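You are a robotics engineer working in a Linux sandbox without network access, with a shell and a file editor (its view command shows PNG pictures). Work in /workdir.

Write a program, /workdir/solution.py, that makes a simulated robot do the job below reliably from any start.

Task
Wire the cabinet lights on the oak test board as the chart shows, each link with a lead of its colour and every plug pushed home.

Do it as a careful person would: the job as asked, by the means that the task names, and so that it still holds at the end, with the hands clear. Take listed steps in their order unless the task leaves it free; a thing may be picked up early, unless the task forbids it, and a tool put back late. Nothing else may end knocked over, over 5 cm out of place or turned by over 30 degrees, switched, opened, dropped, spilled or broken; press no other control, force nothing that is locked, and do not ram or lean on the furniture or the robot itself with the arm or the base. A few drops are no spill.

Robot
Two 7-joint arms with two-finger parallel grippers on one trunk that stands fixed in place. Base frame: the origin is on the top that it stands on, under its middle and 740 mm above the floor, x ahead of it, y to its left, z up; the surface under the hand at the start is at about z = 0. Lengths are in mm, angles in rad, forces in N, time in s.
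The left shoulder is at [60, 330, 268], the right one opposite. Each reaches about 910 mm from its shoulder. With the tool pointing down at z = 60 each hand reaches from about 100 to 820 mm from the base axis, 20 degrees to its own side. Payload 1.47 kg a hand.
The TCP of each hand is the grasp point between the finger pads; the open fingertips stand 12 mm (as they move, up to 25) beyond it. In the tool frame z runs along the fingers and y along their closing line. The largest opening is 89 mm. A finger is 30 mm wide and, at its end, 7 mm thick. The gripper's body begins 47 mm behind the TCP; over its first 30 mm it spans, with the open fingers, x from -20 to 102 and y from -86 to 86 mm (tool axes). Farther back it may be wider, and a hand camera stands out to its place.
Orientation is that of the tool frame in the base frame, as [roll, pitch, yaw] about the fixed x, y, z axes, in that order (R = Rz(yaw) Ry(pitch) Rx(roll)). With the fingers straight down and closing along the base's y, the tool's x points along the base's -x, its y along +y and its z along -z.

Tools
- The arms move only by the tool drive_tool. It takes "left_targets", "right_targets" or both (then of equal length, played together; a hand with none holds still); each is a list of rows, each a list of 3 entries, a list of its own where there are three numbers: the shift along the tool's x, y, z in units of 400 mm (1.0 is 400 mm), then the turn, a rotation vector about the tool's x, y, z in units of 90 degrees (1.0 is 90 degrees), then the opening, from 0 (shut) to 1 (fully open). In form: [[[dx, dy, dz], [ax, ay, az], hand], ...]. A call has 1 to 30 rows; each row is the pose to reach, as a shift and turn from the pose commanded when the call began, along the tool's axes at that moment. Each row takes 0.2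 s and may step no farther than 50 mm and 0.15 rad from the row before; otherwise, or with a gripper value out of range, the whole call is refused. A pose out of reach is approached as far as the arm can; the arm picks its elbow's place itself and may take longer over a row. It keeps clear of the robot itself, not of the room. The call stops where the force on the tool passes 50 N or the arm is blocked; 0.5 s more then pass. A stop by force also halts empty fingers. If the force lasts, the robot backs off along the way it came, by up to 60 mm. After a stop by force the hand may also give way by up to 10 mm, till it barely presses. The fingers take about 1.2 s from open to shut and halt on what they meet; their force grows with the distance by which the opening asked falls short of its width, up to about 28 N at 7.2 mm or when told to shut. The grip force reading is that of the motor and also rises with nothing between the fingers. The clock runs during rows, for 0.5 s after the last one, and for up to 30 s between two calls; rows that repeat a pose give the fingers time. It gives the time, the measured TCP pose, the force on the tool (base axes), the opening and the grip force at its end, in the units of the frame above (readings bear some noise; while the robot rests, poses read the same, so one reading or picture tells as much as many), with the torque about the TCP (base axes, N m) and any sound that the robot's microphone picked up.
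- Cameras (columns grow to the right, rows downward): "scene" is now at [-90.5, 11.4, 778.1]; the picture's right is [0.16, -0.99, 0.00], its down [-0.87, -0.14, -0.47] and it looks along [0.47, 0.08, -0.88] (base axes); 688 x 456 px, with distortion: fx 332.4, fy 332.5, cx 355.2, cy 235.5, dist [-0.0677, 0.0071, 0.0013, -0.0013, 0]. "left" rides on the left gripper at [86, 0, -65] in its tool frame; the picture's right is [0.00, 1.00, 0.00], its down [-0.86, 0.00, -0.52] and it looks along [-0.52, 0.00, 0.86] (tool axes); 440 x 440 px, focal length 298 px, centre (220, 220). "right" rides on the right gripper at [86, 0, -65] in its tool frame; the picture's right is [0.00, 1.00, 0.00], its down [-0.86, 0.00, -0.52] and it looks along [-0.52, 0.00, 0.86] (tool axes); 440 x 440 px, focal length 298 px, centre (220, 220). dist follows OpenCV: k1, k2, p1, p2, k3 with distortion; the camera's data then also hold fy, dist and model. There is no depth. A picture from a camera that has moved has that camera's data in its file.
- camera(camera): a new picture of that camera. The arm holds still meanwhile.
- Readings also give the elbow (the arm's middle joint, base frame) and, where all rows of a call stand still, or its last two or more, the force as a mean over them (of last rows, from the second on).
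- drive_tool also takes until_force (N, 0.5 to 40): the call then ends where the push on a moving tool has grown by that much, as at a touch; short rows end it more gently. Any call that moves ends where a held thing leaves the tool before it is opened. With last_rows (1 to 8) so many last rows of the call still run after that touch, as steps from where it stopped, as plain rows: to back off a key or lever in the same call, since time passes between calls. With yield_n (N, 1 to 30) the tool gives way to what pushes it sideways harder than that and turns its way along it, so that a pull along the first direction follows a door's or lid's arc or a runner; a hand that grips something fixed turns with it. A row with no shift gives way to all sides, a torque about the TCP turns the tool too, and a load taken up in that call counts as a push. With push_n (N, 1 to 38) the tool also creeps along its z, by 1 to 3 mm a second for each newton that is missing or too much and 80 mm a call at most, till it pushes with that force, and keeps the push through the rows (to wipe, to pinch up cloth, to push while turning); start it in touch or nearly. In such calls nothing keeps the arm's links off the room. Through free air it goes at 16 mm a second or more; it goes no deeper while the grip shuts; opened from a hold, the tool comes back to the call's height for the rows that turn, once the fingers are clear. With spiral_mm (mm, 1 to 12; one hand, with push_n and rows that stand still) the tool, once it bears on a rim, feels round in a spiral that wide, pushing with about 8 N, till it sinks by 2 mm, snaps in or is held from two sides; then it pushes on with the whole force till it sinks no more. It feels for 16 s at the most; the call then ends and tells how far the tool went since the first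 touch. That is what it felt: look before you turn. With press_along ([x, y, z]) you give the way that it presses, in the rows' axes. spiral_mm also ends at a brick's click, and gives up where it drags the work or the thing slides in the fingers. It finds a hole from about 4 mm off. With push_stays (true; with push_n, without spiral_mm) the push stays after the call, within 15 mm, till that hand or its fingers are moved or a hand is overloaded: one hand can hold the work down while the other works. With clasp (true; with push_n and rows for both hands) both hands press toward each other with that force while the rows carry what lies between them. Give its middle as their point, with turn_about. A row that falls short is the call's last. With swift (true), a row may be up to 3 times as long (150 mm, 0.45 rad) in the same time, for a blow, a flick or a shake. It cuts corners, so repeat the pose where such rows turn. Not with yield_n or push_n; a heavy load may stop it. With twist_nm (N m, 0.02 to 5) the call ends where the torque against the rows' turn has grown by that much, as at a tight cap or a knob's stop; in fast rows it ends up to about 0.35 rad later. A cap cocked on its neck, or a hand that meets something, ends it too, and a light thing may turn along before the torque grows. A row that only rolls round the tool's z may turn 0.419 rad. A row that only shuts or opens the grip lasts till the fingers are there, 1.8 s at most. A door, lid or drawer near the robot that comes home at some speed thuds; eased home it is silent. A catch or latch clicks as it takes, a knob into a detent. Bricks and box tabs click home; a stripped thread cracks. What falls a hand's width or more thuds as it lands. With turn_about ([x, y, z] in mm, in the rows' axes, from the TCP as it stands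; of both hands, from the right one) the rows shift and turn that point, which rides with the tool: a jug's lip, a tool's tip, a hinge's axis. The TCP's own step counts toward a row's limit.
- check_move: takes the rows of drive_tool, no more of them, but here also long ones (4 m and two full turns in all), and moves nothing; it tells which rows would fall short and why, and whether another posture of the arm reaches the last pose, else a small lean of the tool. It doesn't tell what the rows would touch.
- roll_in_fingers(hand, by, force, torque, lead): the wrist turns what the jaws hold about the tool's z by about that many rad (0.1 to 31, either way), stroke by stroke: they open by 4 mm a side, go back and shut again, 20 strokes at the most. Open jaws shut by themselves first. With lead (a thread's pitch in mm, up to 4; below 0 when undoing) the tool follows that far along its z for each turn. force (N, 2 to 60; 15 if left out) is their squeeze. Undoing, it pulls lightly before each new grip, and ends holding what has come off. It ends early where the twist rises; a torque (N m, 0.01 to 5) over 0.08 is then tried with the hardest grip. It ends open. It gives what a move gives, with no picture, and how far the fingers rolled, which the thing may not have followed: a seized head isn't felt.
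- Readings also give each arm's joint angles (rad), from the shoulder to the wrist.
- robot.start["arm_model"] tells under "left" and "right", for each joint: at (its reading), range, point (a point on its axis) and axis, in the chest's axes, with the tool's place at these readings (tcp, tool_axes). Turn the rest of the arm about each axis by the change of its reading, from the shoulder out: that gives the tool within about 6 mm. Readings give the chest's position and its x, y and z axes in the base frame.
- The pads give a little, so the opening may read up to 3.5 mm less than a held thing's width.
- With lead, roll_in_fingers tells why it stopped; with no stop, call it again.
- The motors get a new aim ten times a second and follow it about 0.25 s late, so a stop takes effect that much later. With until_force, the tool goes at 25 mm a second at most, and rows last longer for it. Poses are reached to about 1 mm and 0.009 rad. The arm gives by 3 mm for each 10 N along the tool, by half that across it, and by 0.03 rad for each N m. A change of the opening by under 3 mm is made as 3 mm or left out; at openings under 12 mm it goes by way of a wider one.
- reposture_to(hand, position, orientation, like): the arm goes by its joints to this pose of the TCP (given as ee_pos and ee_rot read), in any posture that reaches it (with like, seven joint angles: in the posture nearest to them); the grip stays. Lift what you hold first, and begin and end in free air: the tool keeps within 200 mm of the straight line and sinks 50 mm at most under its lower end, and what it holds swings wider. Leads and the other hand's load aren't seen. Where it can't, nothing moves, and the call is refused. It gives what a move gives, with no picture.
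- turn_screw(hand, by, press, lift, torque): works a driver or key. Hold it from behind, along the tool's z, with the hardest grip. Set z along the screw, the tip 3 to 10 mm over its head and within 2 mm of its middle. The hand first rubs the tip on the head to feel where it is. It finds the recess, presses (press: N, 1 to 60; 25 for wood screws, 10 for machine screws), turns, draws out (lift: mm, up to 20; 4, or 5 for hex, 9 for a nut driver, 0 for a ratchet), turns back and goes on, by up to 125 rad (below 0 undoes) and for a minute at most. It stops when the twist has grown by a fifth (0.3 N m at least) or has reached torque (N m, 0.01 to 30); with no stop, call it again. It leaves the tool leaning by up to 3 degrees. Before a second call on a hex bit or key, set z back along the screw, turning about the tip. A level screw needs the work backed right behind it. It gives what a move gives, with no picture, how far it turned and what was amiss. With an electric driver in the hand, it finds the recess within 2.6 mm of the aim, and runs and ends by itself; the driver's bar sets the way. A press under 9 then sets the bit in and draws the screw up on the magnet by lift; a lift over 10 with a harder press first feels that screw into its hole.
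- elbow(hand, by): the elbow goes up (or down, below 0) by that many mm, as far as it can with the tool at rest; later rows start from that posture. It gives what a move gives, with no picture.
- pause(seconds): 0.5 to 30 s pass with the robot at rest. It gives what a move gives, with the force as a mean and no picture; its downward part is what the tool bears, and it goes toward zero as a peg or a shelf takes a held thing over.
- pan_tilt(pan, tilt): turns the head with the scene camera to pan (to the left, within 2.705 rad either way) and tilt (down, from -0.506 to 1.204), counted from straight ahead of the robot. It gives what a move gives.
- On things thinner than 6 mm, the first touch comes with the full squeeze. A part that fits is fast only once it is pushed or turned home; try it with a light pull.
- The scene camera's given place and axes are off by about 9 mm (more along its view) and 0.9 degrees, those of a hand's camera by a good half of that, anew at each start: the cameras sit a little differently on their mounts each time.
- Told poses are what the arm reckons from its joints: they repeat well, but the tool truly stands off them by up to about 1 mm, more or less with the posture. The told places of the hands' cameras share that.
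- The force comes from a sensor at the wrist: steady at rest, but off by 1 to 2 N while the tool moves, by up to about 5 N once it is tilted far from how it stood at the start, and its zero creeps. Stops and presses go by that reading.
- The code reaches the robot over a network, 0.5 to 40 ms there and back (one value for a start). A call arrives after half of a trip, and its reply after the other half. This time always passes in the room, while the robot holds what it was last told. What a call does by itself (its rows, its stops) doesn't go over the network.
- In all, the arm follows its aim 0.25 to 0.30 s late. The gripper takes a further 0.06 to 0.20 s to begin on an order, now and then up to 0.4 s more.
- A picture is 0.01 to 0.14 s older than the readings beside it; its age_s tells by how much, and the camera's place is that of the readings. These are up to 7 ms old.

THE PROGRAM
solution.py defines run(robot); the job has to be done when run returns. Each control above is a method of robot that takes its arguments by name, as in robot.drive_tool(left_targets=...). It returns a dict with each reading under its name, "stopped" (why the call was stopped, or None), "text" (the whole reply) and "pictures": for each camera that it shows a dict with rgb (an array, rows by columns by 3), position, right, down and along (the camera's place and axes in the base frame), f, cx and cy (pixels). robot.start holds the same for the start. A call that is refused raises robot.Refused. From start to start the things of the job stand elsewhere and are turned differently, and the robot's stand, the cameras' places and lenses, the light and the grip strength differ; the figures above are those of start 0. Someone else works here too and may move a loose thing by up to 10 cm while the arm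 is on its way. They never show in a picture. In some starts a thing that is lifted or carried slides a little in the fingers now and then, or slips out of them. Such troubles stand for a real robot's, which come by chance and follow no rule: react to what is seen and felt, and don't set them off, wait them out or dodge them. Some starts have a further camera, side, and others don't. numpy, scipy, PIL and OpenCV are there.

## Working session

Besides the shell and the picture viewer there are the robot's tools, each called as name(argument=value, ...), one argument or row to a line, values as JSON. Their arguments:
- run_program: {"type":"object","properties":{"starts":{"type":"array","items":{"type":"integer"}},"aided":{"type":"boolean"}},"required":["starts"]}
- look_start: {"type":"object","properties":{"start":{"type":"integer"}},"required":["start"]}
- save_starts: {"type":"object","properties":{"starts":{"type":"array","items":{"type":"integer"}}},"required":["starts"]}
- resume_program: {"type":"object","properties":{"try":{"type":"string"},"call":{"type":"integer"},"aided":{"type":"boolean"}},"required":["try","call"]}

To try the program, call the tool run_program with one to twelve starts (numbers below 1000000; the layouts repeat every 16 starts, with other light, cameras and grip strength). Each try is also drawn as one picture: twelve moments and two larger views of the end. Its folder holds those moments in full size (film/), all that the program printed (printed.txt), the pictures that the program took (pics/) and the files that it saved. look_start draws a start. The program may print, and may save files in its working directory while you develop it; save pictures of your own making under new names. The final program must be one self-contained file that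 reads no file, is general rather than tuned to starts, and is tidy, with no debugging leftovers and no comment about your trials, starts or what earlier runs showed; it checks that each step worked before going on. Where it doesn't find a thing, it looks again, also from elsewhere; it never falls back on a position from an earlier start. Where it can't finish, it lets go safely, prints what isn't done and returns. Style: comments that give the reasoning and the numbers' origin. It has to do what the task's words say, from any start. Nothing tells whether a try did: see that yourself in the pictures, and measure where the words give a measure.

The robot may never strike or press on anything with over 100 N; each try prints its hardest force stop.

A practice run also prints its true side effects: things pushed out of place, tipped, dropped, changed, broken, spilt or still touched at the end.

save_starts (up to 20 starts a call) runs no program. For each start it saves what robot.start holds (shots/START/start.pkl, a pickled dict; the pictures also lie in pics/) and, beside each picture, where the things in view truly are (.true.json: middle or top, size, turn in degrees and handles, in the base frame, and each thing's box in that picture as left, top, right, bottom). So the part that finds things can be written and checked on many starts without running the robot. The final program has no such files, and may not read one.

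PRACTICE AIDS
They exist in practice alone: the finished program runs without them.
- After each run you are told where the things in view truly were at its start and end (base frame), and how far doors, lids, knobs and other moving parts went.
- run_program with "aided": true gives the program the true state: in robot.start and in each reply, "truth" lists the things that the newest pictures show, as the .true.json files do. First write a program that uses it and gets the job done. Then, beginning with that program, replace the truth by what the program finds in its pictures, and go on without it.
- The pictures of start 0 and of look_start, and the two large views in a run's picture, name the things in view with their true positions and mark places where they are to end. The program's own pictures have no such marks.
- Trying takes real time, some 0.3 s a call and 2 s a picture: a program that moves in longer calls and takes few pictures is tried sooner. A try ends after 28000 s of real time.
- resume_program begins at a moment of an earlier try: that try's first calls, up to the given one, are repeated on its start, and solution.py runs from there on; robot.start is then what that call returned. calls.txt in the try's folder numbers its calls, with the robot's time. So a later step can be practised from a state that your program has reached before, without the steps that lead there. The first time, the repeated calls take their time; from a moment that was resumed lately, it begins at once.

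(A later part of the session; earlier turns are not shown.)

```bash
cd /workdir && cat src/p4_plan.py
```

```text
# ---------------------------------------------------------------------------
# Which plug is which, and which goes in next
# ---------------------------------------------------------------------------

NO_CORD = 35.0        # a traced cord costs 4 to 15; beyond this none was seen at all


class End:
    """One end of a lead: where its plug was last seen, and its socket once it is in."""

    def __init__(self, plug):
        self.colour, self.plug = plug.colour, plug
        self.other = self.socket = None
        self.cord = None          # its course, from this end on
        self.setbacks = 0
        self.parked = False
        self.pinned = False       # the fingers have found something lying over its plug

    def join(self, other, cord):
        self.other, self.cord, other.other, other.cord = other, cord, self, cord[::-1]

    def leg(self):
        """Its course from the pin's tip to where the lead's bend begins."""
        return np.vstack([self.plug.point(np.arange(28.0, -SLEEVE_END, -Trace.STEP)),
                          self.cord[:len(self.cord) * 2 // 5]])


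def pairings(items):
    """All ways to split some items into pairs."""
    if not items:
        yield []
    for k in range(1, len(items)):
        for rest in pairings([*items[1:k], *items[k + 1:]]):
            yield [(items[0], items[k])] + rest


def cords_between(views, plugs, heights):
    """For each two plugs, the cost and the course of a cord between them."""
    traces = [Trace(views, plug, z) for plug, z in zip(plugs, heights)]
    cords = {}
    for a, b in itertools.combinations(range(len(plugs)), 2):
        cost, course = traces[a].join(traces[b])
        cost = min(cost, NO_CORD)
        cords[a, b], cords[b, a] = (cost, course), (cost, course[::-1])
    return cords


def unlike_abreast(a, b):
    """How far two plugs are from lying side by side, pointing the same way."""
    along, across = heading(a.yaw + wrap(b.yaw - a.yaw) / 2) @ (b.xy - a.xy)
    return 3 * np.log1p(np.array([along / 3, (abs(across) - 60) / 3, wrap(b.yaw - a.yaw) / 0.04]) ** 2).sum()


def pair_up(views, plugs, count):
    """Join so many of the plugs of one colour into leads, and give their ends.

    Where two cords meet at a shallow angle, a picture can't tell whether they
    cross or only touch. It then counts that a lead laid out folded in two has
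    its plugs abreast, as far apart as its bend is wide: some 60 mm.
    """
    cords = cords_between(views, plugs, [BODY_RADIUS] * len(plugs))

    def cost(a, b):
        return cords[a, b][0] + unlike_abreast(plugs[a], plugs[b]) - 60 * (plugs[a].score + plugs[b].score)

    pairs = min((pairs for chosen in itertools.combinations(range(len(plugs)), count)
                 for pairs in pairings(chosen)), key=lambda pairs: sum(cost(*pair) for pair in pairs))
    ends = []
    for a, b in pairs:
        ends += End(plugs[a]), End(plugs[b])
        ends[-2].join(ends[-1], cords[a, b][1])
    return ends


def follow(views, ends, found):
    """Tell which of the plugs found is which loose end, all of one colour.

    A plug that lies as it lay is the same plug. Of those that have moved, the
    nearer is the likelier, and the cords have their say. An end that suits
    none of them is taken to be hidden where it was.
    """
    loose = [end for end in ends if end.socket is None]
    plugged = [end for end in ends if end.socket]
    cords = cords_between(views, found + [end.plug for end in plugged],
                          [BODY_RADIUS] * len(found) + [SOCKET_Z] * len(plugged))
    hidden = range(-max(1, len(loose) - len(found)), 0)

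    def unlikely(end, plug):
        moved = np.linalg.norm(plug.xy - end.plug.xy) + 20 * abs(wrap(plug.yaw - end.plug.yaw))
        return 6 * np.log1p((moved / 8) ** 2) - 60 * plug.score

    single = {(end, k): unlikely(end, plug) for end in loose for k, plug in enumerate(found)}
    fixed = {end: len(found) + k for k, end in enumerate(plugged)}

    def cost(index):
        return (sum(single.get((end, index[end]), -3.0) for end in loose)
                + sum(cords.get((index[end], index[end.other]), [NO_CORD])[0] for end in ends) / 2)

    index = min(({**fixed, **dict(zip(loose, choice))}
                 for choice in itertools.permutations([*range(len(found)), *hidden], len(loose))), key=cost)
    for end in loose:
        end.plug = found[index[end]] if index[end] >= 0 else Plug(end.colour, end.plug.xy, end.plug.yaw)
    for end in ends:
        end.cord = cords.get((index[end], index[end.other]), [NO_CORD, end.cord])[1]


def retrace(views, ends):
    """How the cords join some plugged ends of one colour, if plainly otherwise than was thought.

    Gives (end, end, course) for each lead then, else nothing.
    """
    cords = cords_between(views, [end.plug for end in ends], [SOCKET_Z] * len(ends))
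    thought = sum(cords[k, ends.index(end.other)][0] for k, end in enumerate(ends)) / 2
    cost, pairs = min((sum(cords[pair][0] for pair in pairs), pairs) for pairs in pairings(range(len(ends))))
    return [(ends[a], ends[b], cords[a, b][1]) for a, b in pairs if cost < thought - NO_CORD / 2]


def leads_of(ends):
    """One end of each lead."""
    return [end for end in ends if ends.index(end) < ends.index(end.other)]


def best_wiring(board, ends):
    """A socket for each end as the chart asks: the one it is in, else the nearest sideways.

    A long way drags a cord through the other leads. Counting the squares keeps
    the leads, and the two legs of each, in their order from left to right.
    """
    def cost(plan):
        return (sum(end.socket not in (None, socket) for end, socket in plan),
                sum((board.uv(end.plug.xy)[1] - SOCKET_V[socket]) ** 2 for end, socket in plan))

    wiring = {}
    for colour in COLOURS:
        mine = [end for lead in leads_of(ends) if lead.colour == colour for end in (lead, lead.other)]
        wiring.update(min((list(zip(mine, sum(turned, ())))
                           for links in itertools.permutations((a, b) for a, c, b in CHART if c == colour)
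                           for turned in itertools.product(*((link, link[::-1]) for link in links))), key=cost))
    return wiring


def harm(board, ends, end, socket):
    """How badly plugging an end in now would bury or sweep each other loose plug, 0 to 1.

    Its cord will run straight out of the socket, and from there to its bend.
    """
    leg = np.vstack([end.plug.xy, end.cord[:len(end.cord) * 2 // 5]])
    lay = np.vstack([board.point(np.array([0.0, -85.0]), SOCKET_V[socket]), leg[-1]])
    swept = np.vstack([lay, leg[::-1]]).astype(np.float32)
    harms = {}
    for other in ends:
        if other is not end and other.socket is None:
            xy = other.plug.point(GRIP_AT)
            buried = np.clip((40 - distance_to_course(xy, lay)) / 20, 0, 1)
            passed = cv2.pointPolygonTest(swept, tuple(xy.tolist()), True) > 2 * BODY_RADIUS
            harms[other] = max(buried, 0.7 * passed)
    return harms


def folded(board, end, socket):
    """Where a loose end lies out of the way: beside its plugged partner, as the cord's bend wants it.

    45 mm to the side leaves room for the fingers between any two sockets.
    """
    v = SOCKET_V[end.other.socket]
    return Plug(end.colour, board.point(-48.0, v + 45.0 * np.sign(SOCKET_V[socket] - v)), board.yaw)


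def next_move(board, ends, wiring, hindered):
    """The end to take next, and a place to park it if it isn't to go in yet.

    The move that harms the other loose plugs least comes first: waiting only
    lessens the harm of the rest. Some links cross, so two ends can each be in
    the other's way; the one whose partner is in already then steps aside.
    """
    harms = {end: harm(board, ends, end, wiring[end]) for end in ends if end.socket is None}

    def trouble(end):
        return hindered[end] + 0.3 * end.setbacks

    def way(end):
        return abs(board.uv(end.plug.xy)[1] - SOCKET_V[wiring[end]])

    moves = [(sum(harms[end].values()) + trouble(end) + way(end) / 1000, end, None) for end in harms]
    for end in harms:
        spot = end.other.socket and not end.parked and folded(board, end, wiring[end])
        if spot and np.linalg.norm(spot.xy - end.plug.xy) > 20:
            in_way = [other for other in harms if harms[other].get(end, 0) > 0.3]
            moves += [(sum(harms[other].values()) - harms[other][end] + way(other) / 1000 + trouble(end) + 0.3,
                       end, spot) for other in in_way]
    return min(moves, key=lambda move: move[0])[1:]


# ---------------------------------------------------------------------------
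# Untangling
# ---------------------------------------------------------------------------

ELBOW_ROOM = 28.0     # between two legs: a finger at its opening takes 18.5 mm, the next plug 6.5


def gap(a, b, side=0):
    """How far leg a lies to the left of leg b, along the plug that lies farther back.

    Given a side (1 for left, -1 for right): how far it keeps to that side at least.
    """
    (right, on_b), (left, on_a) = side_of(a[4:13], b), side_of(b[4:13], a)
    gaps = -right if on_b.mean() >= on_a.mean() else left
    return (side * gaps).min() if side else gaps.mean()


def touching(a, b):
    return distance_to_course(np.vstack([a.leg(), a.cord, a.other.leg()]), b.cord).min() < 2 * CORD_RADIUS + 2


def unweave(a, b, found, wiring):
    """For two leads with these crossings, an end and the ends that it is to be lifted over.

    Leads that lie now over, now under each other are hooked; drawn apart, they
    would twist their loose plugs together. So the crossing nearest the plugs is
    undone, by its upper leg, till one lead lies wholly on top. That one is then
    lifted to its own side of the other. Gives None when nothing is left to do.
    """
    if not found:
        return None
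    if len({on_top for _, _, on_top in found}) > 1:
        firsts = {a: min(found), a.other: max(found),
                  b: min(found, key=lambda c: c[1]), b.other: max(found, key=lambda c: c[1])}
        pairs = [(p, q) for p in (a, a.other) for q in (b, b.other) if firsts[p] is firsts[q]]
        if not pairs:
            return None
        p, q = min(pairs, key=lambda pair: abs(gap(pair[0].leg(), pair[1].leg())))
        return (p, [q]) if firsts[p][2] else (q, [p])
    upper, lower = ((a, a.other), (b, b.other)) if found[0][2] else ((b, b.other), (a, a.other))
    side = np.sign(sum(SOCKET_V[wiring[p]] - SOCKET_V[wiring[q]] for p, q in zip(upper, lower)))
    for end in sorted(upper, key=lambda end: -side * gap(end.leg(), end.other.leg())):
        astray = [other for other in lower if side * gap(end.leg(), other.leg()) < 0]
        if astray:
            return end, astray
    return None


def swing(board, ends, end, sides, room=ELBOW_ROOM):
    """Where to lay an end so that its leg is on given sides of some legs, and stays so to the rest.

    sides holds (leg, 1 for its left or -1). The leg swings about the lead's
    bend. If a neighbour leaves no room, that one is to give way first; so this
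    gives the end to move, and its spot.
    """
    own = end.leg()
    others = [other for other in ends if other is not end and other.socket is None
              and not any(np.array_equal(other.leg(), leg) for leg, _ in sides)]
    kept = [(other.leg(), np.sign(gap(own, other.leg()))) for other in others]
    length, yaw = np.linalg.norm(end.plug.xy - own[-1]), np.arctan2(*(end.plug.xy - own[-1])[::-1])
    options = []
    for turn, stretch in itertools.product(np.arange(-0.9, 0.91, 0.03), (0.0, -20.0, 20.0)):
        spot = Plug(end.colour, own[-1] + (length + stretch) * heading(yaw + turn)[0], yaw + turn)
        if not board.covers(spot.xy, 36.0):
            leg = spot.point(np.arange(28.0, -length - stretch, -Trace.STEP))
            asked, lacking = (np.array([max(wanted - gap(leg, *other), 0) for other in group])
                              for group, wanted in ((sides, room), (kept, ELBOW_ROOM)))
            cost = 10 * asked @ asked + lacking @ lacking + 20 * abs(turn) + abs(stretch) / 2
            options.append((cost + 300 * cramped(spot.xy), spot, leg, lacking))
    _, spot, leg, lacking = min(options, key=lambda option: option[0])
    if lacking.max() > 4.0 and room == ELBOW_ROOM:
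        k = lacking.argmax()
        rest = [other for other in ends if other is not end]
        return swing(board, rest, others[k], [(leg, -kept[k][1])], ELBOW_ROOM + 8)
    return end, spot


# ---------------------------------------------------------------------------
# Room for the fingers
# ---------------------------------------------------------------------------

FINGER_HALF = 16.0                # half a finger's width
FINGER_REACH = 25.0               # the tips stand so far beyond the TCP when nearly shut
# A finger's thickness at some heights over its tip, from its outline in a picture.
FINGER_HEIGHTS, FINGER_THICKNESS = (0, 18, 20, 40, 47, 58), (7, 7, 11, 11, 16, 25)
# Gripped so far behind its middle, a plug goes home with the fingers 5 mm off the module.
GRIP_AT = -7.0
BODY_OPENING, CORD_OPENING = 23.0, 16.0
WRIST_TURN = 2.1                  # the last joint's 3.05, less the arm's own yaw of up to 0.9
SHOULDERS = np.array([[60.0, 330.0], [60.0, -330.0]])
HANGING = 60.0                    # so much of a plugged cord is too high for a fingertip to pass over


def cramped(xy, room=240.0):
    """By how much a place is too near a shoulder: the folded arm would swing its elbow out sideways."""
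    return max(room - np.linalg.norm(SHOULDERS - xy[:2], axis=1).min(), 0.0)


class Grip:
    """A place for the fingers on a lead: the TCP, the yaw and the opening to come with."""

    def __init__(self, xy, yaw, opening, along):
        self.xy, self.yaw, self.opening = np.asarray(xy, float), wrap(yaw), opening
        self.along = along            # how far ahead of the plug's middle
        # The wrist can't turn all the way round, so it may take the lead the other way about.
        self.backwards = abs(self.yaw) > WRIST_TURN
        self.hand_yaw = wrap(self.yaw + np.pi * self.backwards)

    def points(self, along, across):
        ahead, left = heading(self.yaw)
        return self.xy + np.multiply.outer(along, ahead) + np.multiply.outer(across, left)

    def count_within(self, points, half):
        """How many points lie along the fingers, up to half a width off the middle."""
        along, across = heading(self.yaw) @ (points - self.xy).T
        return int(((np.abs(along) < FINGER_HALF + CORD_RADIUS) & (np.abs(across) < half)).sum())


def body_grip(plug, along=GRIP_AT, askew=0.0):
    """Fingers that come askew open wider, and turn the plug their way as they shut."""
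    return Grip(plug.point(along), plug.yaw + askew, BODY_OPENING + 2 * BODY_HALF * abs(np.sin(askew)), along)


def cord_grips(plug, cord):
    """Grips on the sleeve and on the cord up to its middle."""
    course = np.vstack([plug.point(np.arange(-4.0, -SLEEVE_END, -Trace.STEP)), cord[:len(cord) // 2]])
    grips = []
    for k in range(7, len(course) - 3):
        dx, dy = course[k - 3] - course[k + 3]
        grips.append(Grip(course[k - 3:k + 4].mean(0), np.arctan2(dy, dx), CORD_OPENING, -4.0 - k * Trace.STEP))
    return grips


def blocked(board, ends, grip):
    """Whether the fingers would meet the board, a module, or a plug that is in or its hanging cord."""
    def outline(z):
        half = grip.opening / 2 + np.interp(z, FINGER_HEIGHTS, FINGER_THICKNESS)
        along, across = np.meshgrid(np.linspace(-FINGER_HALF, FINGER_HALF, 7), np.linspace(-half, half, 13))
        return grip.points(along.ravel(), across.ravel())

    if board.covers(outline(BOARD_TOP), 2.0).any() or board.covers(outline(MODULE_TOP), 2.0 - BOARD_LIP).any():
        return True
    u, v = board.uv(outline(SOCKET_Z + BODY_RADIUS))
    for end in ends:
        if end.socket:
            if ((u > -BODY_HALF - SLEEVE_END) & (np.abs(v - SOCKET_V[end.socket]) < BODY_RADIUS + 2.5)).any():
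                return True
            # A cord that only grazes a finger's back is brushed aside.
            if grip.count_within(end.cord[:int(HANGING / Trace.STEP)], grip.opening / 2 + FINGER_THICKNESS[0]):
                return True
    return False


def clutter(views, board, ends, end, grip, margin=1.0):
    """Roughly how many mm² of other leads lie where the fingers come down, or between them."""
    half = grip.opening / 2 + FINGER_THICKNESS[0] + margin
    along, across = np.meshgrid(np.arange(-FINGER_HALF - margin, FINGER_HALF + margin, 1.5),
                                np.arange(-half, half, 1.5))
    xy = grip.points(along.ravel(), across.ravel())
    xy = xy[~board.covers(xy, 8.0)]                       # the board's shadow is no cord
    own = np.minimum(distance_to_course(xy, end.plug.point(np.array([-BODY_HALF, 22.0]))) - BODY_RADIUS,
                     distance_to_course(xy, end.cord[:len(end.cord) // 2]) - CORD_RADIUS) < 4.0
    tints = tints_at(views, at_height(xy[~own], CORD_RADIUS))
    seen = 1.5 ** 2 * (np.max([tints[colour] for colour in COLOURS], 0) > 0.55).sum()
    # The traces also tell of cords that run along the lead itself.
    others = [o for o in ends if o is not end]
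    cords = np.vstack([o.cord[:len(o.cord) // 2] for o in others])
    plugs = np.vstack([o.plug.point(np.arange(-SLEEVE_END, BODY_HALF + 10, Trace.STEP)) for o in others])
    traced = Trace.STEP * (2 * CORD_RADIUS * grip.count_within(cords, half + CORD_RADIUS)
                           + 2 * BODY_RADIUS * grip.count_within(plugs, half + BODY_RADIUS - 2))
    return max(seen, traced)


def lies_by_plug(ends, end, grip):
    """Whether a finger would come down on the body of another loose plug."""
    return any(grip.count_within(o.plug.point(np.arange(-BODY_HALF, BODY_HALF + 1, 4)),
                                 grip.opening / 2 + FINGER_THICKNESS[0] + BODY_RADIUS - 1)
               for o in ends if o is not end and o.socket is None)
```

```bash
cd /workdir && cat src/p5_arms.py src/dev.py
```

```text
# ---------------------------------------------------------------------------
# The arms
# ---------------------------------------------------------------------------

class Setback(Exception):
    """A step didn't come off; the table has to be looked at again."""


class Arms:
    """The robot, with its latest readings and the sounds heard."""

    def __init__(self, robot):
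        self.robot, self.readings = robot, robot.start
        self.snaps = self.pops = 0
        self.hands = Hand(self, "left"), Hand(self, "right")

    def call(self, control, **arguments):
        """Use a control, and listen: a plug snaps as it goes home and pops as it comes out."""
        try:
            reply = getattr(self.robot, control)(**arguments)
        except self.robot.Refused as refusal:
            raise Setback(f"{control} was refused: {refusal}")
        for line in reply["text"].splitlines():
            if line.startswith("heard"):
                self.snaps += line.count("snap")
                self.pops += line.count("pop")
        return reply

    def drive(self, courses, **options):
        """Play each hand's list of poses together. Gives why it stopped, or None."""
        count = max(len(poses) for poses in courses.values())
        for first in range(0, count, 30):
            rows = {hand.name + "_targets": hand.rows([poses[min(k, len(poses) - 1)]
                                                       for k in range(first, min(first + 30, count))])
                    for hand, poses in courses.items()}
            self.readings = self.call("drive_tool", **rows, **options)
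            if self.readings["stopped"]:
                return self.readings["stopped"]
        return None

    def travel(self, routes, step=45.0, **options):
        """Take the hands through free air, each along its (place, axes) waypoints."""
        for _ in range(2):
            stopped = self.drive({hand: hand.course(route, step) for hand, route in routes.items()}, **options)
            routes = {hand: route[-1:] for hand, route in routes.items() if not hand.is_at(*route[-1])}
            if not routes:
                return
            if stopped:
                break
        raise Setback(f"a hand didn't arrive ({stopped or 'out of reach'})")

    def set_fingers(self, hands, opening):
        for hand in hands:
            hand.asked = opening
        self.drive({hand: [(hand.place, hand.axes)] for hand in hands})


class Hand:
    """One arm with its gripper and its camera."""
    WIDEST = 89.0

    def __init__(self, arms, name):
        self.arms, self.name = arms, name
        self.side = 1 if name == "left" else -1
        self.asked = self.WIDEST  # the opening that the next rows ask for
        self.mount = None         # how its camera really sits
        self.board = None         # the board as this arm and camera reckon it

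    def reading(self, name):
        return np.array(self.arms.readings[f"{self.name}_{name}"], float)

    @property
    def place(self):
        return self.reading("ee_pos")

    @property
    def axes(self):
        return Rotation.from_euler("xyz", self.reading("ee_rot")).as_matrix()

    @property
    def opening(self):
        return float(self.reading("opening"))

    @property
    def joints(self):
        return self.reading("joint angles")

    def is_at(self, place, axes):
        return (np.linalg.norm(self.place - place) < 3.0
                and Rotation.from_matrix(self.axes.T @ axes).magnitude() < 0.03)

    def course(self, route, step):
        """Poses at most a step and 0.13 rad apart, from here through the waypoints."""
        poses = [(self.place, self.axes)]
        for place, axes in route:
            start, before = poses[-1]
            turn = Rotation.from_matrix(before.T @ axes).as_rotvec()
            count = int(max(np.linalg.norm(place - start) / step, np.linalg.norm(turn) / 0.13)) + 1
            poses += [(start + (place - start) * share, before @ Rotation.from_rotvec(turn * share).as_matrix())
                      for share in np.arange(1, count + 1) / count]
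        return poses[1:]

    def rows(self, poses):
        here, axes = self.place, self.axes
        return [[(axes.T @ (place - here) / 400).tolist(),
                 (Rotation.from_matrix(axes.T @ turned).as_rotvec() / (np.pi / 2)).tolist(),
                 self.asked / self.WIDEST] for place, turned in poses]

    def travel(self, *route, step=45.0):
        self.arms.travel({self: list(route)}, step)

    def draw(self, *route):
        """Travel with a lead in the fingers, and give up before it pulls hard on anything."""
        self.arms.travel({self: list(route)}, 20.0, until_force=7.0)

    def reaches(self, *route):
        """Whether the arm can follow these waypoints from here."""
        return "short" not in self.arms.call("check_move", **{self.name + "_targets": self.rows(route)})["text"]

    def take_posture(self, place, axes, joints):
        """Go to a pose by the joints, in the posture nearest to some angles."""
        self.arms.readings = self.arms.call(
            "reposture_to", hand=self.name, position=list(map(float, place)),
            orientation=Rotation.from_matrix(axes).as_euler("xyz").tolist(), like=list(joints))

    def set_fingers(self, opening):
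        self.arms.set_fingers([self], opening)

    def feel(self, poses, force):
        """Go through poses till something is touched. Gives whether it was."""
        return self.arms.drive({self: poses}, until_force=force) is not None

    def feel_to(self, place, axes, step, force):
        return self.feel(self.course([(place, axes)], step), force)

    def find_hole(self):
        """Feel round with the pin, which points to the camera's side, and push it in."""
        self.arms.drive({self: [(self.place, self.axes)] * 10}, push_n=25.0, press_along=[1, 0, 0], spiral_mm=5.0)

    def picture(self):
        picture = self.arms.call("camera", camera=self.name)["pictures"][self.name]
        axes = np.stack([picture["right"], picture["down"], picture["along"]], 1)
        return View(picture["rgb"], np.array(picture["position"], float), axes,
                    (picture["f"], picture["cx"], picture["cy"]))

    def calibrate(self, shots):
        """Fit the camera's mount to (picture, opening) pairs, the last taken here."""
        told = shots[-1][0]
        error, agreeing = fit_mount([(view.rgb, opening) for view, opening in shots], told.lens)
        place, axes = mount_pose(error)
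        self.mount = error, told.axes.T @ (self.place + self.axes @ place - told.place), MOUNT_AXES.T @ axes
        return agreeing

    def look(self):
        """A picture with the camera's true pose, and the fingers masked."""
        view = self.picture()
        error, shift, turn = self.mount
        view.place, view.axes = view.place + view.axes @ shift, view.axes @ turn
        view.free = finger_mask(self.opening, error, view.lens, view.free.shape)
        return view


# ======================= development harness (not in the final) =======================
import pickle, time, builtins, traceback
_LOG = open('dev.txt', 'w')
_V = []
_S = {'truth': None, 'job': None, 't0': time.time()}
def dlog(*a):
    j = _S['job']
    _LOG.write('[%5.0f] ' % (j.arms.readings['t'] if j else 0) + ' '.join(str(x) for x in a) + '\n'); _LOG.flush()
def _r(x, n=1): return np.round(np.asarray(x, float), n).tolist()
class _Spy:
    def __init__(s, robot): s._r = robot; s.n = 0
    def __getattr__(s, k): return getattr(s._r, k)
    def camera(s, **kw):
        r = s._r.camera(**kw); s.n += 1; _S['truth'] = r.get('truth'); return r
    def reposture_to(s, **kw):
        r = s._r.reposture_to(**kw); s.n += 1
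        dlog('REPOSTURE', kw['hand'], _r(r[kw['hand'] + '_joint angles']), r['stopped'])
        return r
    def check_move(s, **kw):
        r = s._r.check_move(**kw); s.n += 1
        if 'every row' not in r['text']: dlog('  check', r['text'][:300])
        return r
    def drive_tool(s, **kw):
        r = s._r.drive_tool(**kw); s.n += 1
        hs = [h for h in ('left', 'right') if h + '_targets' in kw]
        extra = [l[:200] for l in r['text'].split('\n') if l and not l.startswith(('left', 'right', 'chest', 'head', 't:', 'stopped'))]
        opts = {k: v for k, v in kw.items() if 'targets' not in k}
        dlog('  #%d' % s.n, len(kw[hs[0] + '_targets']), opts or '', *['%s %s F%s op%.1f' % (h[0], _r(r[h + '_ee_pos']), _r(r[h + '_force']), r[h + '_opening']) for h in hs], 'el', [int(r[h + '_elbow'][1]) for h in hs], (r['stopped'] or '').split('; the commanded')[0].replace('the force on the tool changed by as much as was asked', 'touch'), extra or '')
        return r
def _wrap(cls, name, before=None, after=None):
    f = getattr(cls, name) if cls else globals()[name]
    def g(*a, **k):
        if before: before(*a, **k)
        r = f(*a, **k)
        if after: after(r, *a, **k)
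        return r
    if cls: setattr(cls, name, g)
    else: globals()[name] = g
def _keep(view, hand):
    _V.append(dict(rgb=view.rgb.astype(np.uint8), place=view.place, axes=view.axes, lens=view.lens, free=view.free > 0, truth=_S['truth'],
                   hand=hand.name, tcp=hand.place, R=hand.axes, opening=hand.opening, t=hand.arms.readings['t'], call=hand.arms.robot.n))
    dlog('  view', len(_V) - 1, hand.name, _r(hand.joints))
_wrap(Hand, 'look', after=_keep)
_STATES = []
def _nm(j, e): return '%s%d' % (e.colour[0], j.ends.index(e))
def _survey(r, j):
    _STATES.append(dict(t=j.arms.readings['t'], views=list(range(len(_V) - len(j.views), len(_V))), board=(j.board.origin, j.board.yaw),
                        ends=[dict(colour=e.colour, xy=e.plug.xy.copy(), yaw=e.plug.yaw, score=e.plug.score, socket=e.socket, other=j.ends.index(e.other), cord=e.cord) for e in j.ends]))
    dlog('SURVEY', len(_STATES) - 1, ' '.join('%s(%d,%d,%d|%.2f)' % (_nm(j, e), *e.plug.xy, np.degrees(e.plug.yaw), e.plug.score) for e in j.ends if not e.socket))
_wrap(Job, 'survey', after=_survey)
_wrap(None, 'crossings', after=lambda r, a, b: dlog('CROSSINGS', _r(a[0], 0), _r(b[0], 0), len(a), len(b), [(int(i), int(j), bool(t)) for i, j, t in r]))
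_wrap(None, 'unweave', after=lambda r, *a: dlog('UNWEAVE', r and (_nm(_S['job'], r[0]), [_nm(_S['job'], o) for o in r[1]])))
_wrap(Job, 'move_plug', before=lambda j, e, s, p: dlog('MOVE', _nm(j, e), '->', 'PARK' if p else s, 'call', j.arms.robot.n))
_wrap(Job, 'look_closely', after=lambda r, j, h, e, *a: dlog('CLOSE', _r(e.plug.xy), _r(np.degrees(e.plug.yaw)), '%.2f' % e.plug.score, 'hindrance', min(999, j.hindrance([r] + j.views, e, body_grip(e.plug)))))
_wrap(Job, 'come_down', after=lambda r, j, h, g: dlog('DOWN', h.name, _r(g.xy), _r(np.degrees(g.yaw)), 'along', g.along, 'open %.0f' % g.opening, 'height %.1f' % r))
_wrap(Job, 'take_plug', after=lambda r, j, h, *a: dlog('TOOK over %.1f opening %.1f' % (r, h.opening)))
_wrap(Job, 'lay_down', after=lambda r, j, h, e, *a: dlog('LAID', _r(e.plug.xy)))
_wrap(Hand, 'reaches', after=lambda r, h, *a: r or dlog('UNREACHABLE', h.name, _r(a[-1][0]), _r(np.degrees(np.arctan2(-a[-1][1][1, 0], -a[-1][1][0, 0])))))
_wrap(Job, 'pull_clear', before=lambda j, *a, **k: dlog('PULL CLEAR'))
_wrap(Job, 'sight_sockets', after=lambda r, j, b: dlog('BOARD', r, _r(b.origin), [(_r(h.board.origin), _r(np.degrees(h.board.yaw), 2)) for h in j.hands if h.board]))
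_wrap(Job, 'plug_in', after=lambda r, j, h, e, s, g: dlog('PLUGGED', s, h.name))
_wrap(Job, 'press', before=lambda j, h, s: _S.update(sn=j.arms.snaps), after=lambda r, j, h, s: dlog('PRESSED', s, h.name, 'u %.1f opening %.1f' % (h.board.uv(h.place)[0], h.opening), 'SNAP' * (j.arms.snaps - _S['sn'])))
_wrap(Job, 'best_pull', after=lambda r, *a: dlog('PULL', _r(r)))
_wrap(Hand, 'calibrate', after=lambda r, h, s: dlog('CAL', h.name, _r(r, 2), _r(h.mount[0], 3)))
def _held(tag):
    def f(*a, **k):
        j = _S['job']; h = [x for x in a if isinstance(x, Hand)][0]
        if h.opening < 8: return
        h.look()
        for t in _S['truth'] or []:
            if 'plug' in t['name'] and np.linalg.norm(t['centre'] - h.place) < 34:
                d = h.axes.T @ (t['centre'] - h.place)
                dlog('HELD', tag, t['name'], 'fwd %.1f side %.1f down %.1f' % (-d[0], d[1], d[2]), 'yaw', t['yaw'] + 90, 'tilt', t['tilt'])
    return f
if DEV_HELD:
    _wrap(Job, 'carry', before=_held('grasp'), after=_held('carried'))
def print(*a, **k):
    dlog('PRINT', *a); _S['prints'] = _S.get('prints', 0) + 1
    if _S['prints'] < 5 or 'Setback' not in a[0]: builtins.print(*a, **k)
_init = Job.__init__
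def _init2(j, robot): _init(j, robot); _S['job'] = j
Job.__init__ = _init2
_run = run
def run(robot):
    try: _run(_Spy(robot))
    except Exception: dlog(traceback.format_exc()); builtins.print(traceback.format_exc()[-600:])
    j = _S['job']
    builtins.print('plugged', len(j.plugged), 'surveys', len(_STATES), 't %.0f real %.0f' % (j.arms.readings['t'], time.time() - _S['t0']))
    pickle.dump(dict(views=_V, states=_STATES), open('dev.pkl', 'wb'))
```

```bash
cd /workdir && cat src/p6_job.py
```

```text
# ---------------------------------------------------------------------------
# The job
# ---------------------------------------------------------------------------

HOVER_Z = 115.0       # the TCP's height for a close look: the fingers hide nothing near the plug
CARRY_Z = 80.0        # the fingertips clear the plugs that are in by 12 mm
SURVEY_Z, SURVEY_TILT = 340.0, 0.2        # a picture then spans 560 by 400 mm of the table
HANDS_APART = 320.0   # two grippers side by side take 172 mm, and one may be turned or draw a plug aside
OVER_CORD = 4.7       # fingertips this high pass over a cord and still reach below a plug's axis
PLUG_WIDTHS = 9.5, 14.0                   # what the opening reads on a 13 mm body: the pads give
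CORD_WIDTHS = 1.5, 4.5                    # and on a 4 mm cord; on the sleeve it reads 6 to 8
BEHIND_BODY = -2 * BODY_HALF - FINGER_HALF - 4        # the TCP's u when the fingers take a seated plug's sleeve
MOST_STEPS, MOST_UNTANGLING_MOVES = 50, 12          # twelve plugs, and room for setbacks
# Joint angles with the elbow up. A hand sees the sockets only with its camera
# at the back, near an end of its last joint's range; it works with the camera
# in front, in the middle of that range.
CAMERA_BACK = (1.0, -0.5, -0.7, 2.2, -0.4, 1.5, -2.6)
CAMERA_FRONT = (0.3, -0.8, 0.0, 2.4, 0.0, 1.4, 0.3)


class Job:
    def __init__(self, robot):
        self.arms = Arms(robot)
        self.hands = self.arms.hands
        self.board, self.ends, self.views = None, [], []
        self.failed_grips = []
        self.untangled = {}       # for two leads: how their plugs lay when nothing was left to undo
        self.untangling_moves = 0
        self.unpressed = list(SOCKET_V)

    @property
    def plugged(self):
        return [end.socket for end in self.ends if end.socket]

    # -- Looking ------------------------------------------------------------

    def look_from(self, places, axes):
        """A picture from each hand, the left one at the first place."""
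        for hand in self.hands:
            hand.asked = Hand.WIDEST
        self.arms.travel({hand: [(np.array(place), axes)] * 2 for hand, place in zip(self.hands, places)})
        if min(hand.opening for hand in self.hands) < Hand.WIDEST - 3:
            self.arms.set_fingers(self.hands, Hand.WIDEST)
        return [hand.look() for hand in self.hands]

    def calibrate(self):
        """Fit both cameras' mounts, with light wood behind the black fingers."""
        for x, y, tilt in ((320.0, 200.0, 0.5), (300.0, 280.0, 0.5), (270.0, 180.0, 0.3)):
            poses = {hand: (np.array([x, hand.side * y, 250.0]), tool_axes(np.pi, tilt)) for hand in self.hands}
            for hand in self.hands:
                if hand.joints[6] > 0:
                    hand.take_posture(*poses[hand], CAMERA_BACK)
            self.arms.travel({hand: [pose] for hand, pose in poses.items()})
            shots = {hand: [] for hand in self.hands}
            for opening in (27.0, 53.0, Hand.WIDEST):
                self.arms.set_fingers(self.hands, opening)
                for hand in self.hands:
                    shots[hand].append((hand.picture(), hand.opening))
            if min([hand.calibrate(shots[hand]) for hand in self.hands]) > 0.7:
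                return

    def locate_board(self):
        """Find the board from high up, then let each hand sight its sockets from near."""
        views = []
        for x, y, spread in ((383, 0, 230), (420, 0, 160), (330, 120, 170), (330, -120, 170)):
            views += self.look_from([(x, y + spread, 320.0), (x, y - spread, 320.0)], tool_axes(np.pi, 0.3))
            board = find_board(views)
            if board and self.sight_sockets(board):
                return
        raise Setback("the board wasn't found")

    def sight_sockets(self, board):
        stops = [self.look_from([at_height(board.point(-45.0, v), 95.0) for v in pair],
                                tool_axes(board.yaw + np.pi, -0.3))
                 for pair in ((20.0, -350.0), (175.0, -173.0), (336.0, -40.0))]
        # The two arms reckon the same place up to 3 mm apart, so each keeps its own.
        self.board = fit_board(sum(stops, []), board, 18.0, 3.5)
        for hand, views in zip(self.hands, zip(*stops)):
            hand.board = self.board and fit_board(views, self.board, 4.0, 2.5)
        return all(hand.board for hand in self.hands)

    def straighten(self, hand, place, axes):
        """Take an arm to a pose by its joints, if its elbow or wrist has wandered off.

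        Straight moves would swing such an elbow far out, and a wall may be there.
        """
        if (np.abs(hand.joints - CAMERA_FRONT)[[2, 4, 6]] > (0.55, 0.8, 1.5)).any():
            if hand.place[2] < 170.0:         # on this way the tool may sink by 50 mm
                hand.travel((at_height(hand.place[:2], 170.0), hand.axes))
            hand.take_posture(place, axes, CAMERA_FRONT)

    def survey(self):
        """Look over the table, and from further places while a plug or socket isn't seen."""
        self.views, axes = [], tool_axes(0.0, SURVEY_TILT)
        for u, v, spread in ((-156, -10, 225), (-156, 130, 250), (-156, -100, 250), (-120, 0, 165)):
            places = [at_height(self.board.point(u, v + hand.side * spread), SURVEY_Z) for hand in self.hands]
            for hand, place in sorted(zip(self.hands, places), key=lambda p: p[0].side * p[0].place[1]):
                self.straighten(hand, place, axes)
            self.views += [paint(view, self.board) for view in self.look_from(places, axes)]
            all_seen = self.check_sockets()
            found = {colour: distinct([plug for view in self.views
                                       for plug in find_plugs(view, self.board, colour, self.plugged)])
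                     for colour in COLOURS}
            wanted = {colour: sum(c == colour and name not in self.plugged
                                  for name, c in SOCKET_COLOUR.items()) for colour in COLOURS}
            # Two cords side by side can score up to 0.7.
            if all_seen and all(sum(plug.score > 0.75 for plug in found[c]) >= wanted[c] for c in COLOURS):
                break
        for colour in COLOURS:
            ends, plugs = [end for end in self.ends if end.colour == colour], found[colour][:wanted[colour] + 1]
            if ends:
                follow(self.views, ends, plugs)
            elif len(plugs) >= wanted[colour]:
                self.ends += pair_up(self.views, plugs, wanted[colour])
            else:
                raise Setback(f"a {colour} plug wasn't found")

    def check_sockets(self):
        """Strike off plugs that have left their sockets. Gives whether all were in view."""
        filled = {end: socket_filled(self.views, self.board, end.socket) for end in self.ends if end.socket}
        for end, seen in filled.items():
            if seen is False:
                print(f"The plug has come out of {end.socket}.")
                end.socket = None
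        return None not in filled.values()

    def hand_for(self, *places):
        return self.hands[int(np.mean(places, 0)[1] < 0)]

    def go_over(self, hand, pose, places):
        """Take a hand to a pose, and the other out of its way to some places."""
        idle = self.hands[hand is self.hands[0]]
        aside = idle.place
        aside[1] = idle.side * max(idle.side * aside[1], HANDS_APART - min(hand.side * p[1] for p in places))
        self.arms.travel({hand: [pose] * 2, idle: [(aside, idle.axes)]})

    def hover(self, *places):
        """Bring the nearer hand over the first of the places where it is to work."""
        hand = self.hand_for(*places)
        hand.asked = BODY_OPENING
        u, v = self.board.uv(places[0])
        # 80 mm from the modules, the camera looks down their fronts.
        pose = at_height(self.board.point(min(u - 15.0, -80.0), v), HOVER_Z), tool_axes(self.board.yaw)
        self.go_over(hand, pose, places)
        return hand

    def look_round(self, xy):
        """Near pictures of a place from the right, the left, behind and before it."""
        hand, views = self.hand_for(xy), []
        for dx, dy, tilt in ((30, -90, 0.0), (30, 90, 0.0), (-50, 0, 0.0), (90, 0, -0.2)):
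            pose = at_height(xy + [dx, dy], 170.0), tool_axes(0.0, tilt)
            if not cramped(pose[0], 150.0) and hand.reaches(pose):
                self.go_over(hand, pose, [pose[0]])
                views.append(paint(hand.look(), self.board))
        return views

    def look_closely(self, hand, end):
        """Place an end's plug anew from near. Gives the picture."""
        view = paint(hand.look(), self.board)
        plug = fit_plug(view, end.colour, end.plug.xy, end.plug.yaw + np.linspace(-0.3, 0.3, 5))
        if plug.score < 0.5:
            raise Setback("the plug isn't where it was")
        end.plug = plug
        return view

    # -- Taking hold --------------------------------------------------------

    def hindrance(self, views, end, grip, margin=1.0):
        if blocked(self.board, self.ends, grip) or lies_by_plug(self.ends, end, grip):
            return np.inf
        failures = sum(np.linalg.norm(grip.xy - xy) < 8 for xy in self.failed_grips)
        return clutter(views, self.board, self.ends, end, grip, margin) + 300 * failures + 15 * cramped(grip.xy)

    def proper_grips(self, views, end):
        """The grips from which an end's plug can be pushed home, with what speaks against each."""
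        grips = {}
        for along, askew in itertools.product((GRIP_AT, GRIP_AT - 3, GRIP_AT - 6), (0, 0.2, -0.2, 0.4, -0.4)):
            grip = body_grip(end.plug, along, askew)
            grips[grip] = (np.inf if grip.backwards
                           else self.hindrance(views, end, grip) + 15 * (GRIP_AT - along) + 300 * abs(askew))
        return grips

    def best_in_reach(self, hand, grips):
        """Of grips with their costs, the cheapest that a hand can make from where it hovers."""
        for grip in sorted(grips, key=grips.get)[:6]:
            if grips[grip] < np.inf and hand.reaches(*[(at_height(grip.xy, z), tool_axes(grip.hand_yaw))
                                                       for z in (CARRY_Z, FINGER_REACH)]):
                return grip
        return None

    def come_down(self, hand, grip):
        """Set the fingertips down lightly. Gives how high over the table they stand."""
        axes = tool_axes(grip.hand_yaw)
        hand.asked = grip.opening
        hand.travel((at_height(grip.xy, CARRY_Z + 10), axes), (at_height(grip.xy, FINGER_REACH + 21), axes), step=30.0)
        heights = np.r_[np.arange(18.0, 5.0, -3), np.arange(4.5, -4.1, -1.2)]
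        hand.feel([(at_height(grip.xy, FINGER_REACH + z), axes) for z in heights], 3.0)
        return hand.place[2] - FINGER_REACH

    def take_plug(self, hand, end, grip):
        """Shut the fingers on a plug's body. Gives the TCP's height over its axis.

        With a cord under a fingertip or caught beside the plug, they take it
        by its upper part instead, just over the cord.
        """
        height = self.come_down(hand, grip)
        if height < 2.0:
            hand.set_fingers(0.0)
            if hand.opening < PLUG_WIDTHS[1]:
                return self.require_plug(hand)
            hand.set_fingers(grip.opening)
        if height < OVER_CORD + 1.0:
            hand.travel((at_height(hand.place[:2], FINGER_REACH + OVER_CORD), hand.axes))
            hand.set_fingers(0.0)
            if hand.opening < PLUG_WIDTHS[1]:
                return self.require_plug(hand) - 1.0      # it may lie on the cord
        end.pinned = True
        raise Setback("something lies over the plug")

    def require_plug(self, hand):
        if hand.opening < PLUG_WIDTHS[0]:
            raise Setback("the fingers have no plug between them")
        return hand.place[2] - BODY_RADIUS

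    def let_go(self, hand, opening=BODY_OPENING):
        hand.set_fingers(opening)
        hand.travel((at_height(hand.place[:2], HOVER_Z), hand.axes), step=25.0)

    # -- Making room --------------------------------------------------------

    def slack(self, end, grip, xy):
        """How much cord is to spare towards the other end, with this grip at a place."""
        rest = CORD_LENGTH + SLEEVE_END + grip.along
        return rest - np.linalg.norm(xy - end.other.plug.point(-SLEEVE_END)) - 2 * SOCKET_Z

    def free_spot(self, hand, end, grip):
        """A free patch of the table near the hand, for the plug in it."""
        yaw = self.board.yaw if not grip.backwards else grip.yaw - np.sign(grip.yaw) * np.pi / 2
        spots = [Plug(end.colour, self.board.point(u, self.board.uv(hand.place)[1] + dv), yaw)
                 for u in (-70.0, -90.0, -115.0, -140.0, -170.0, -200.0) for dv in np.arange(-90.0, 91, 15)]

        def cost(spot):
            crowd = min(self.hindrance(self.views, end, body_grip(spot), 7.0), 2000)
            taut = max(-self.slack(end, grip, spot.point(grip.along)), 0)
            return crowd + 20 * taut + 0.7 * np.linalg.norm(spot.xy - hand.place[:2]) + 100 * cramped(spot.xy)

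        return min(spots, key=cost)

    def lay_down(self, hand, end, grip, spot, z):
        """Carry the plug in the hand to a spot at the height z, and lay it there."""
        xy, axes = spot.point(grip.along), tool_axes(spot.yaw + np.pi * grip.backwards)
        end.plug = spot
        hand.draw((at_height(hand.place[:2], z), hand.axes), (at_height(xy, z), axes),
                  (at_height(xy, FINGER_REACH + 12), axes))
        hand.feel([(at_height(xy, FINGER_REACH + h), axes) for h in np.arange(10.0, -0.1, -2)], 3.0)
        self.let_go(hand, grip.opening)

    def best_pull(self, end, grip, longest):
        """The shift of a grip, back along its lead or somewhat aside, that frees the plug most."""
        def cost(length, turn, shift):
            xy = grip.xy + shift
            if self.slack(end, grip, xy) < 0 or blocked(self.board, self.ends, Grip(xy, grip.yaw, grip.opening, 0)):
                return np.inf
            way = [body_grip(Plug(end.colour, end.plug.xy + share * shift, end.plug.yaw)) for share in (0.5, 1.0)]
            crowd = sum(min(self.hindrance(self.views, end, stop, 5.0), 600) for stop in way) / 2
            return crowd - 6 * length + 150 * abs(turn) + 50 * cramped(xy)

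        pulls = [(length, turn, -length * heading(grip.yaw + turn)[0])
                 for length in np.linspace(15.0, longest, 6) for turn in np.arange(-1.5, 1.6, 0.5)]
        best = min(pulls, key=lambda pull: cost(*pull))
        return best[2] * (cost(*best) < np.inf)

    def pull_clear(self, hand, end, views):
        """Draw a plug out from where it can't be gripped, by its tail, its sleeve or its cord."""
        plug = end.plug
        grips = [body_grip(plug, along) for along in (-18.0, -23.0)] + cord_grips(plug, end.cord)
        grip = self.best_in_reach(hand, {grip: 3 * self.hindrance(views, end, grip) - 0.5 * grip.along
                                         for grip in grips})
        if grip is None:
            raise Setback("there is no room to take the lead anywhere")
        self.failed_grips.append(grip.xy)
        near_plug = grip.along > -SLEEVE_END - FINGER_HALF - 5
        if self.come_down(hand, grip) > (OVER_CORD + 1.0 if near_plug else 2.0):
            raise Setback("the fingers came down on something")
        hand.set_fingers(0.0)
        if not CORD_WIDTHS[0] < hand.opening < (PLUG_WIDTHS if near_plug else CORD_WIDTHS)[1]:
            raise Setback("the fingers haven't the lead alone")
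        rigid = hand.opening > CORD_WIDTHS[1]
        shift = self.best_pull(end, grip, 35.0 if rigid else 65.0 + 15 * min(end.setbacks, 3))
        start, axes = hand.place, hand.axes
        end.pinned = False
        hand.draw((start + [0, 0, 5.0], axes), (start + np.r_[shift, 5.0], axes))
        plug.xy = plug.xy + shift
        if rigid:
            self.lay_down(hand, end, grip, self.free_spot(hand, end, grip), FINGER_REACH + 21)
        else:
            self.let_go(hand, grip.opening)

    def untangling_move(self, wiring):
        """An end and a spot for it, if two loose leads are hooked or on the wrong sides of each other."""
        loose = [end for end in leads_of(self.ends) if not end.socket and not end.other.socket]
        for a, b in itertools.combinations(loose, 2):
            plugs = np.array([end.plug.xy for end in (a, a.other, b, b.other)])
            known = np.abs(plugs - self.untangled.get((a, b), np.inf)).max() < 20.0
            if known or not touching(a, b) or self.untangling_moves >= MOST_UNTANGLING_MOVES:
                continue
            near = np.argsort(distance_to_course(a.cord, b.cord))[:12]
            views = self.look_round((a.cord[near].min(0) + a.cord[near].max(0)) / 2)
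            move = len(views) > 1 and unweave(a, b, crossings(cord_profile(views, a), cord_profile(views, b)), wiring)
            if move:
                self.untangling_moves += 1
                end, over = move
                return swing(self.board, self.ends, end,
                             [(other.leg(), -np.sign(gap(end.leg(), other.leg()))) for other in over])
            self.untangled[a, b] = plugs
        return None

    # -- Plugging in --------------------------------------------------------

    def move_plug(self, end, socket, spot):
        """Take an end's plug to its socket, or to a spot on the table if one is given."""
        hand = self.hover(end.plug.xy, spot.xy if spot else self.board.socket(socket))
        views = [self.look_closely(hand, end)] + self.views
        grip = None if end.pinned else self.best_in_reach(hand, self.proper_grips(views, end))
        if grip is None:
            self.pull_clear(hand, end, views)
            return
        over_axis = self.take_plug(hand, end, grip)
        if spot:
            # Beside its plugged partner it goes low, not to snare cords; else high, to clear other plugs.
            end.parked = bool(end.other.socket)
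            self.lay_down(hand, end, grip, spot, FINGER_REACH + 21 if end.parked else CARRY_Z)
            return
        self.carry(hand, end, socket, grip, over_axis)
        self.plug_in(hand, end, socket, grip)

    def carry(self, hand, end, socket, grip, over_axis):
        """Bring the pin 8 mm before its socket, by a low way in front of the plugs that are in."""
        board, v = hand.board, SOCKET_V[socket]
        axes = tool_axes(board.yaw)
        touch = grip.along - BODY_HALF - PIN_LENGTH[end.colour]
        u, v_here = board.uv(hand.place)
        try:
            hand.draw((at_height(hand.place[:2], CARRY_Z), hand.axes),
                      (at_height(board.point(min(u, -70.0), v_here + np.clip(v - v_here, -20, 20)), CARRY_Z), hand.axes),
                      (at_height(board.point(-70.0, v), CARRY_Z), axes),
                      (at_height(board.point(touch - 8, v), SOCKET_Z + over_axis), axes))
        finally:
            end.plug = Plug(end.colour, hand.place[:2], board.yaw)
        self.require_plug(hand)

    def plug_in(self, hand, end, socket, grip):
        """Feel the pin to the module, find the hole and push till the plug snaps in."""
        board, snaps = hand.board, self.arms.snaps
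        home = at_height(board.point(grip.along - BODY_HALF + 2, SOCKET_V[socket]), hand.place[2])
        hand.feel_to(home, tool_axes(board.yaw), 1.2, 3.0)
        touched = hand.place
        hand.find_hole()
        if self.arms.snaps == snaps and (hand.place - touched)[:2] @ board.into < 4.0:
            self.draw_back(hand, end, grip)
            raise Setback("the pin didn't find its hole")
        end.socket = socket
        end.plug = Plug(end.colour, self.board.point(-BODY_HALF, SOCKET_V[socket]), self.board.yaw)
        if self.arms.snaps == snaps:          # the smooth body has slid in the fingers
            self.press(hand, socket)
        self.let_go(hand)
        if self.arms.snaps == snaps:
            self.unplug(end)
            raise Setback("the plug didn't snap in")

    def at_socket(self, hand, socket, u):
        """The pose in which the fingertips reach just below the axis of a plug in its socket."""
        xy = hand.board.point(u, SOCKET_V[socket])
        return at_height(xy, SOCKET_Z + FINGER_REACH - BODY_RADIUS), tool_axes(hand.board.yaw)

    def press(self, hand, socket):
        """Push a plug that stands in its socket by its sleeve: the fingers can't slide past the body."""
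        for u in (BEHIND_BODY, BEHIND_BODY - 6, BEHIND_BODY - 12):
            if hand.asked == 0.0:
                hand.set_fingers(CORD_OPENING + 2)
            if hand.feel_to(*self.at_socket(hand, socket, u), 6.0, 4.0):
                raise Setback(f"the fingers met something before {socket}")
            hand.set_fingers(0.0)
            if hand.opening < PLUG_WIDTHS[0]:
                break
        if hand.opening < CORD_WIDTHS[0]:
            raise Setback(f"there is no plug in {socket}")
        # The arm gives 13 mm under this force, and the plug may have 10 mm to go.
        hand.feel_to(*self.at_socket(hand, socket, u + 30), 2.0, 20.0)

    def draw_back(self, hand, end, grip):
        """Draw the plug in the hand straight out from a module, and lay it on the table."""
        end.socket = None
        hand.travel((hand.place - np.r_[25 * hand.board.into, 0], hand.axes), step=5.0)
        hand.draw((at_height(hand.board.point(-75.0, hand.board.uv(hand.place)[1]), CARRY_Z), hand.axes))
        self.lay_down(hand, end, grip, self.free_spot(hand, end, grip), CARRY_Z)

    # -- Checking -----------------------------------------------------------

    def over_socket(self, socket, u):
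        """Bring the nearer hand over a plug that is in."""
        hand = self.hand_for(self.board.socket(socket))
        hand.asked = BODY_OPENING
        place, axes = self.at_socket(hand, socket, u)
        self.go_over(hand, (at_height(place[:2], CARRY_Z), axes), [place])
        return hand

    def unplug(self, end):
        grip = body_grip(end.plug)
        hand = self.over_socket(end.socket, grip.along - BODY_HALF)
        if hand.feel_to(*self.at_socket(hand, end.socket, grip.along - BODY_HALF), 6.0, 4.0):
            raise Setback("the fingers came down on something")
        hand.set_fingers(0.0)
        self.require_plug(hand)
        self.draw_back(hand, end, grip)

    def press_all(self):
        """A tug on its cord can slip a plug out of its catch without a sound, so each gets a last push."""
        while self.unpressed:
            pops = self.arms.pops
            hand = self.over_socket(self.unpressed[0], BEHIND_BODY)
            self.press(hand, self.unpressed[0])
            self.let_go(hand)
            if self.arms.pops > pops:
                self.unpressed = list(SOCKET_V)
                raise Setback("a plug was heard to come out")
            self.unpressed.pop(0)

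    def joined_as_thought(self):
        """Trace the cords between the sockets, and where in doubt again from near."""
        for colour in COLOURS:
            ends = [end for end in self.ends if end.colour == colour]
            if retrace(self.views, ends):
                near = self.look_round(np.vstack([end.cord for end in ends]).mean(0))
                for a, b, cord in retrace(near + self.views, ends):
                    a.join(b, cord)
        wiring = best_wiring(self.board, self.ends)
        return all(end.socket == wiring[end] for end in self.ends)

    # -- The whole ----------------------------------------------------------

    def step(self):
        """Look over the table and do the next thing. Gives whether all is done."""
        self.survey()
        if len(self.plugged) == len(SOCKET_V) and self.joined_as_thought():
            done = not self.unpressed
            self.press_all()
            return done
        self.unpressed = list(SOCKET_V)
        wiring = best_wiring(self.board, self.ends)
        for end in self.ends:
            if end.socket not in (None, wiring[end]):
                print(f"The wrong lead is in {end.socket}.")
                self.unplug(end)
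                return False
        hindered = {end: min(min(self.proper_grips(self.views, end).values()) / 800 + end.pinned, 0.6)
                    for end in self.ends if not end.socket}
        end, spot = self.untangling_move(wiring) or next_move(self.board, self.ends, wiring, hindered)
        try:
            self.move_plug(end, wiring[end], spot)
        except Setback as setback:
            end.setbacks += 1
            raise Setback(f"{wiring[end]}: {setback}")
        return False

    def clear_hands(self):
        """Put down what a hand holds, in front of the board, and lift the hands."""
        for hand in self.hands:
            if hand.asked == 0.0 and hand.opening > CORD_WIDTHS[0]:
                u, v = self.board.uv(hand.place)
                xy = self.board.point(min(u, -65.0), v)
                hand.feel(hand.course([(at_height(xy, z), hand.axes) for z in (hand.place[2], FINGER_REACH)], 5.0), 5.0)
            if hand.place[2] < HOVER_Z - 5:
                self.let_go(hand, max(BODY_OPENING, min(hand.opening + 6, Hand.WIDEST)))

    def work(self):
        for _ in range(MOST_STEPS):
            try:
                if self.hands[1].board is None:
                    self.calibrate()
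                    self.locate_board()
                if self.step():
                    print("All links are plugged as the chart shows.")
                    return
            except Setback as setback:
                print(f"Setback: {setback}.")
                with contextlib.suppress(Setback):
                    self.clear_hands()
        empty = [socket for socket in SOCKET_V if socket not in self.plugged]
        print("Not done. " + ("Sockets still empty: " if empty else "Plugs not checked: ")
              + ", ".join(empty or self.unpressed or SOCKET_V) + ".")


def run(robot):
    Job(robot).work()
```

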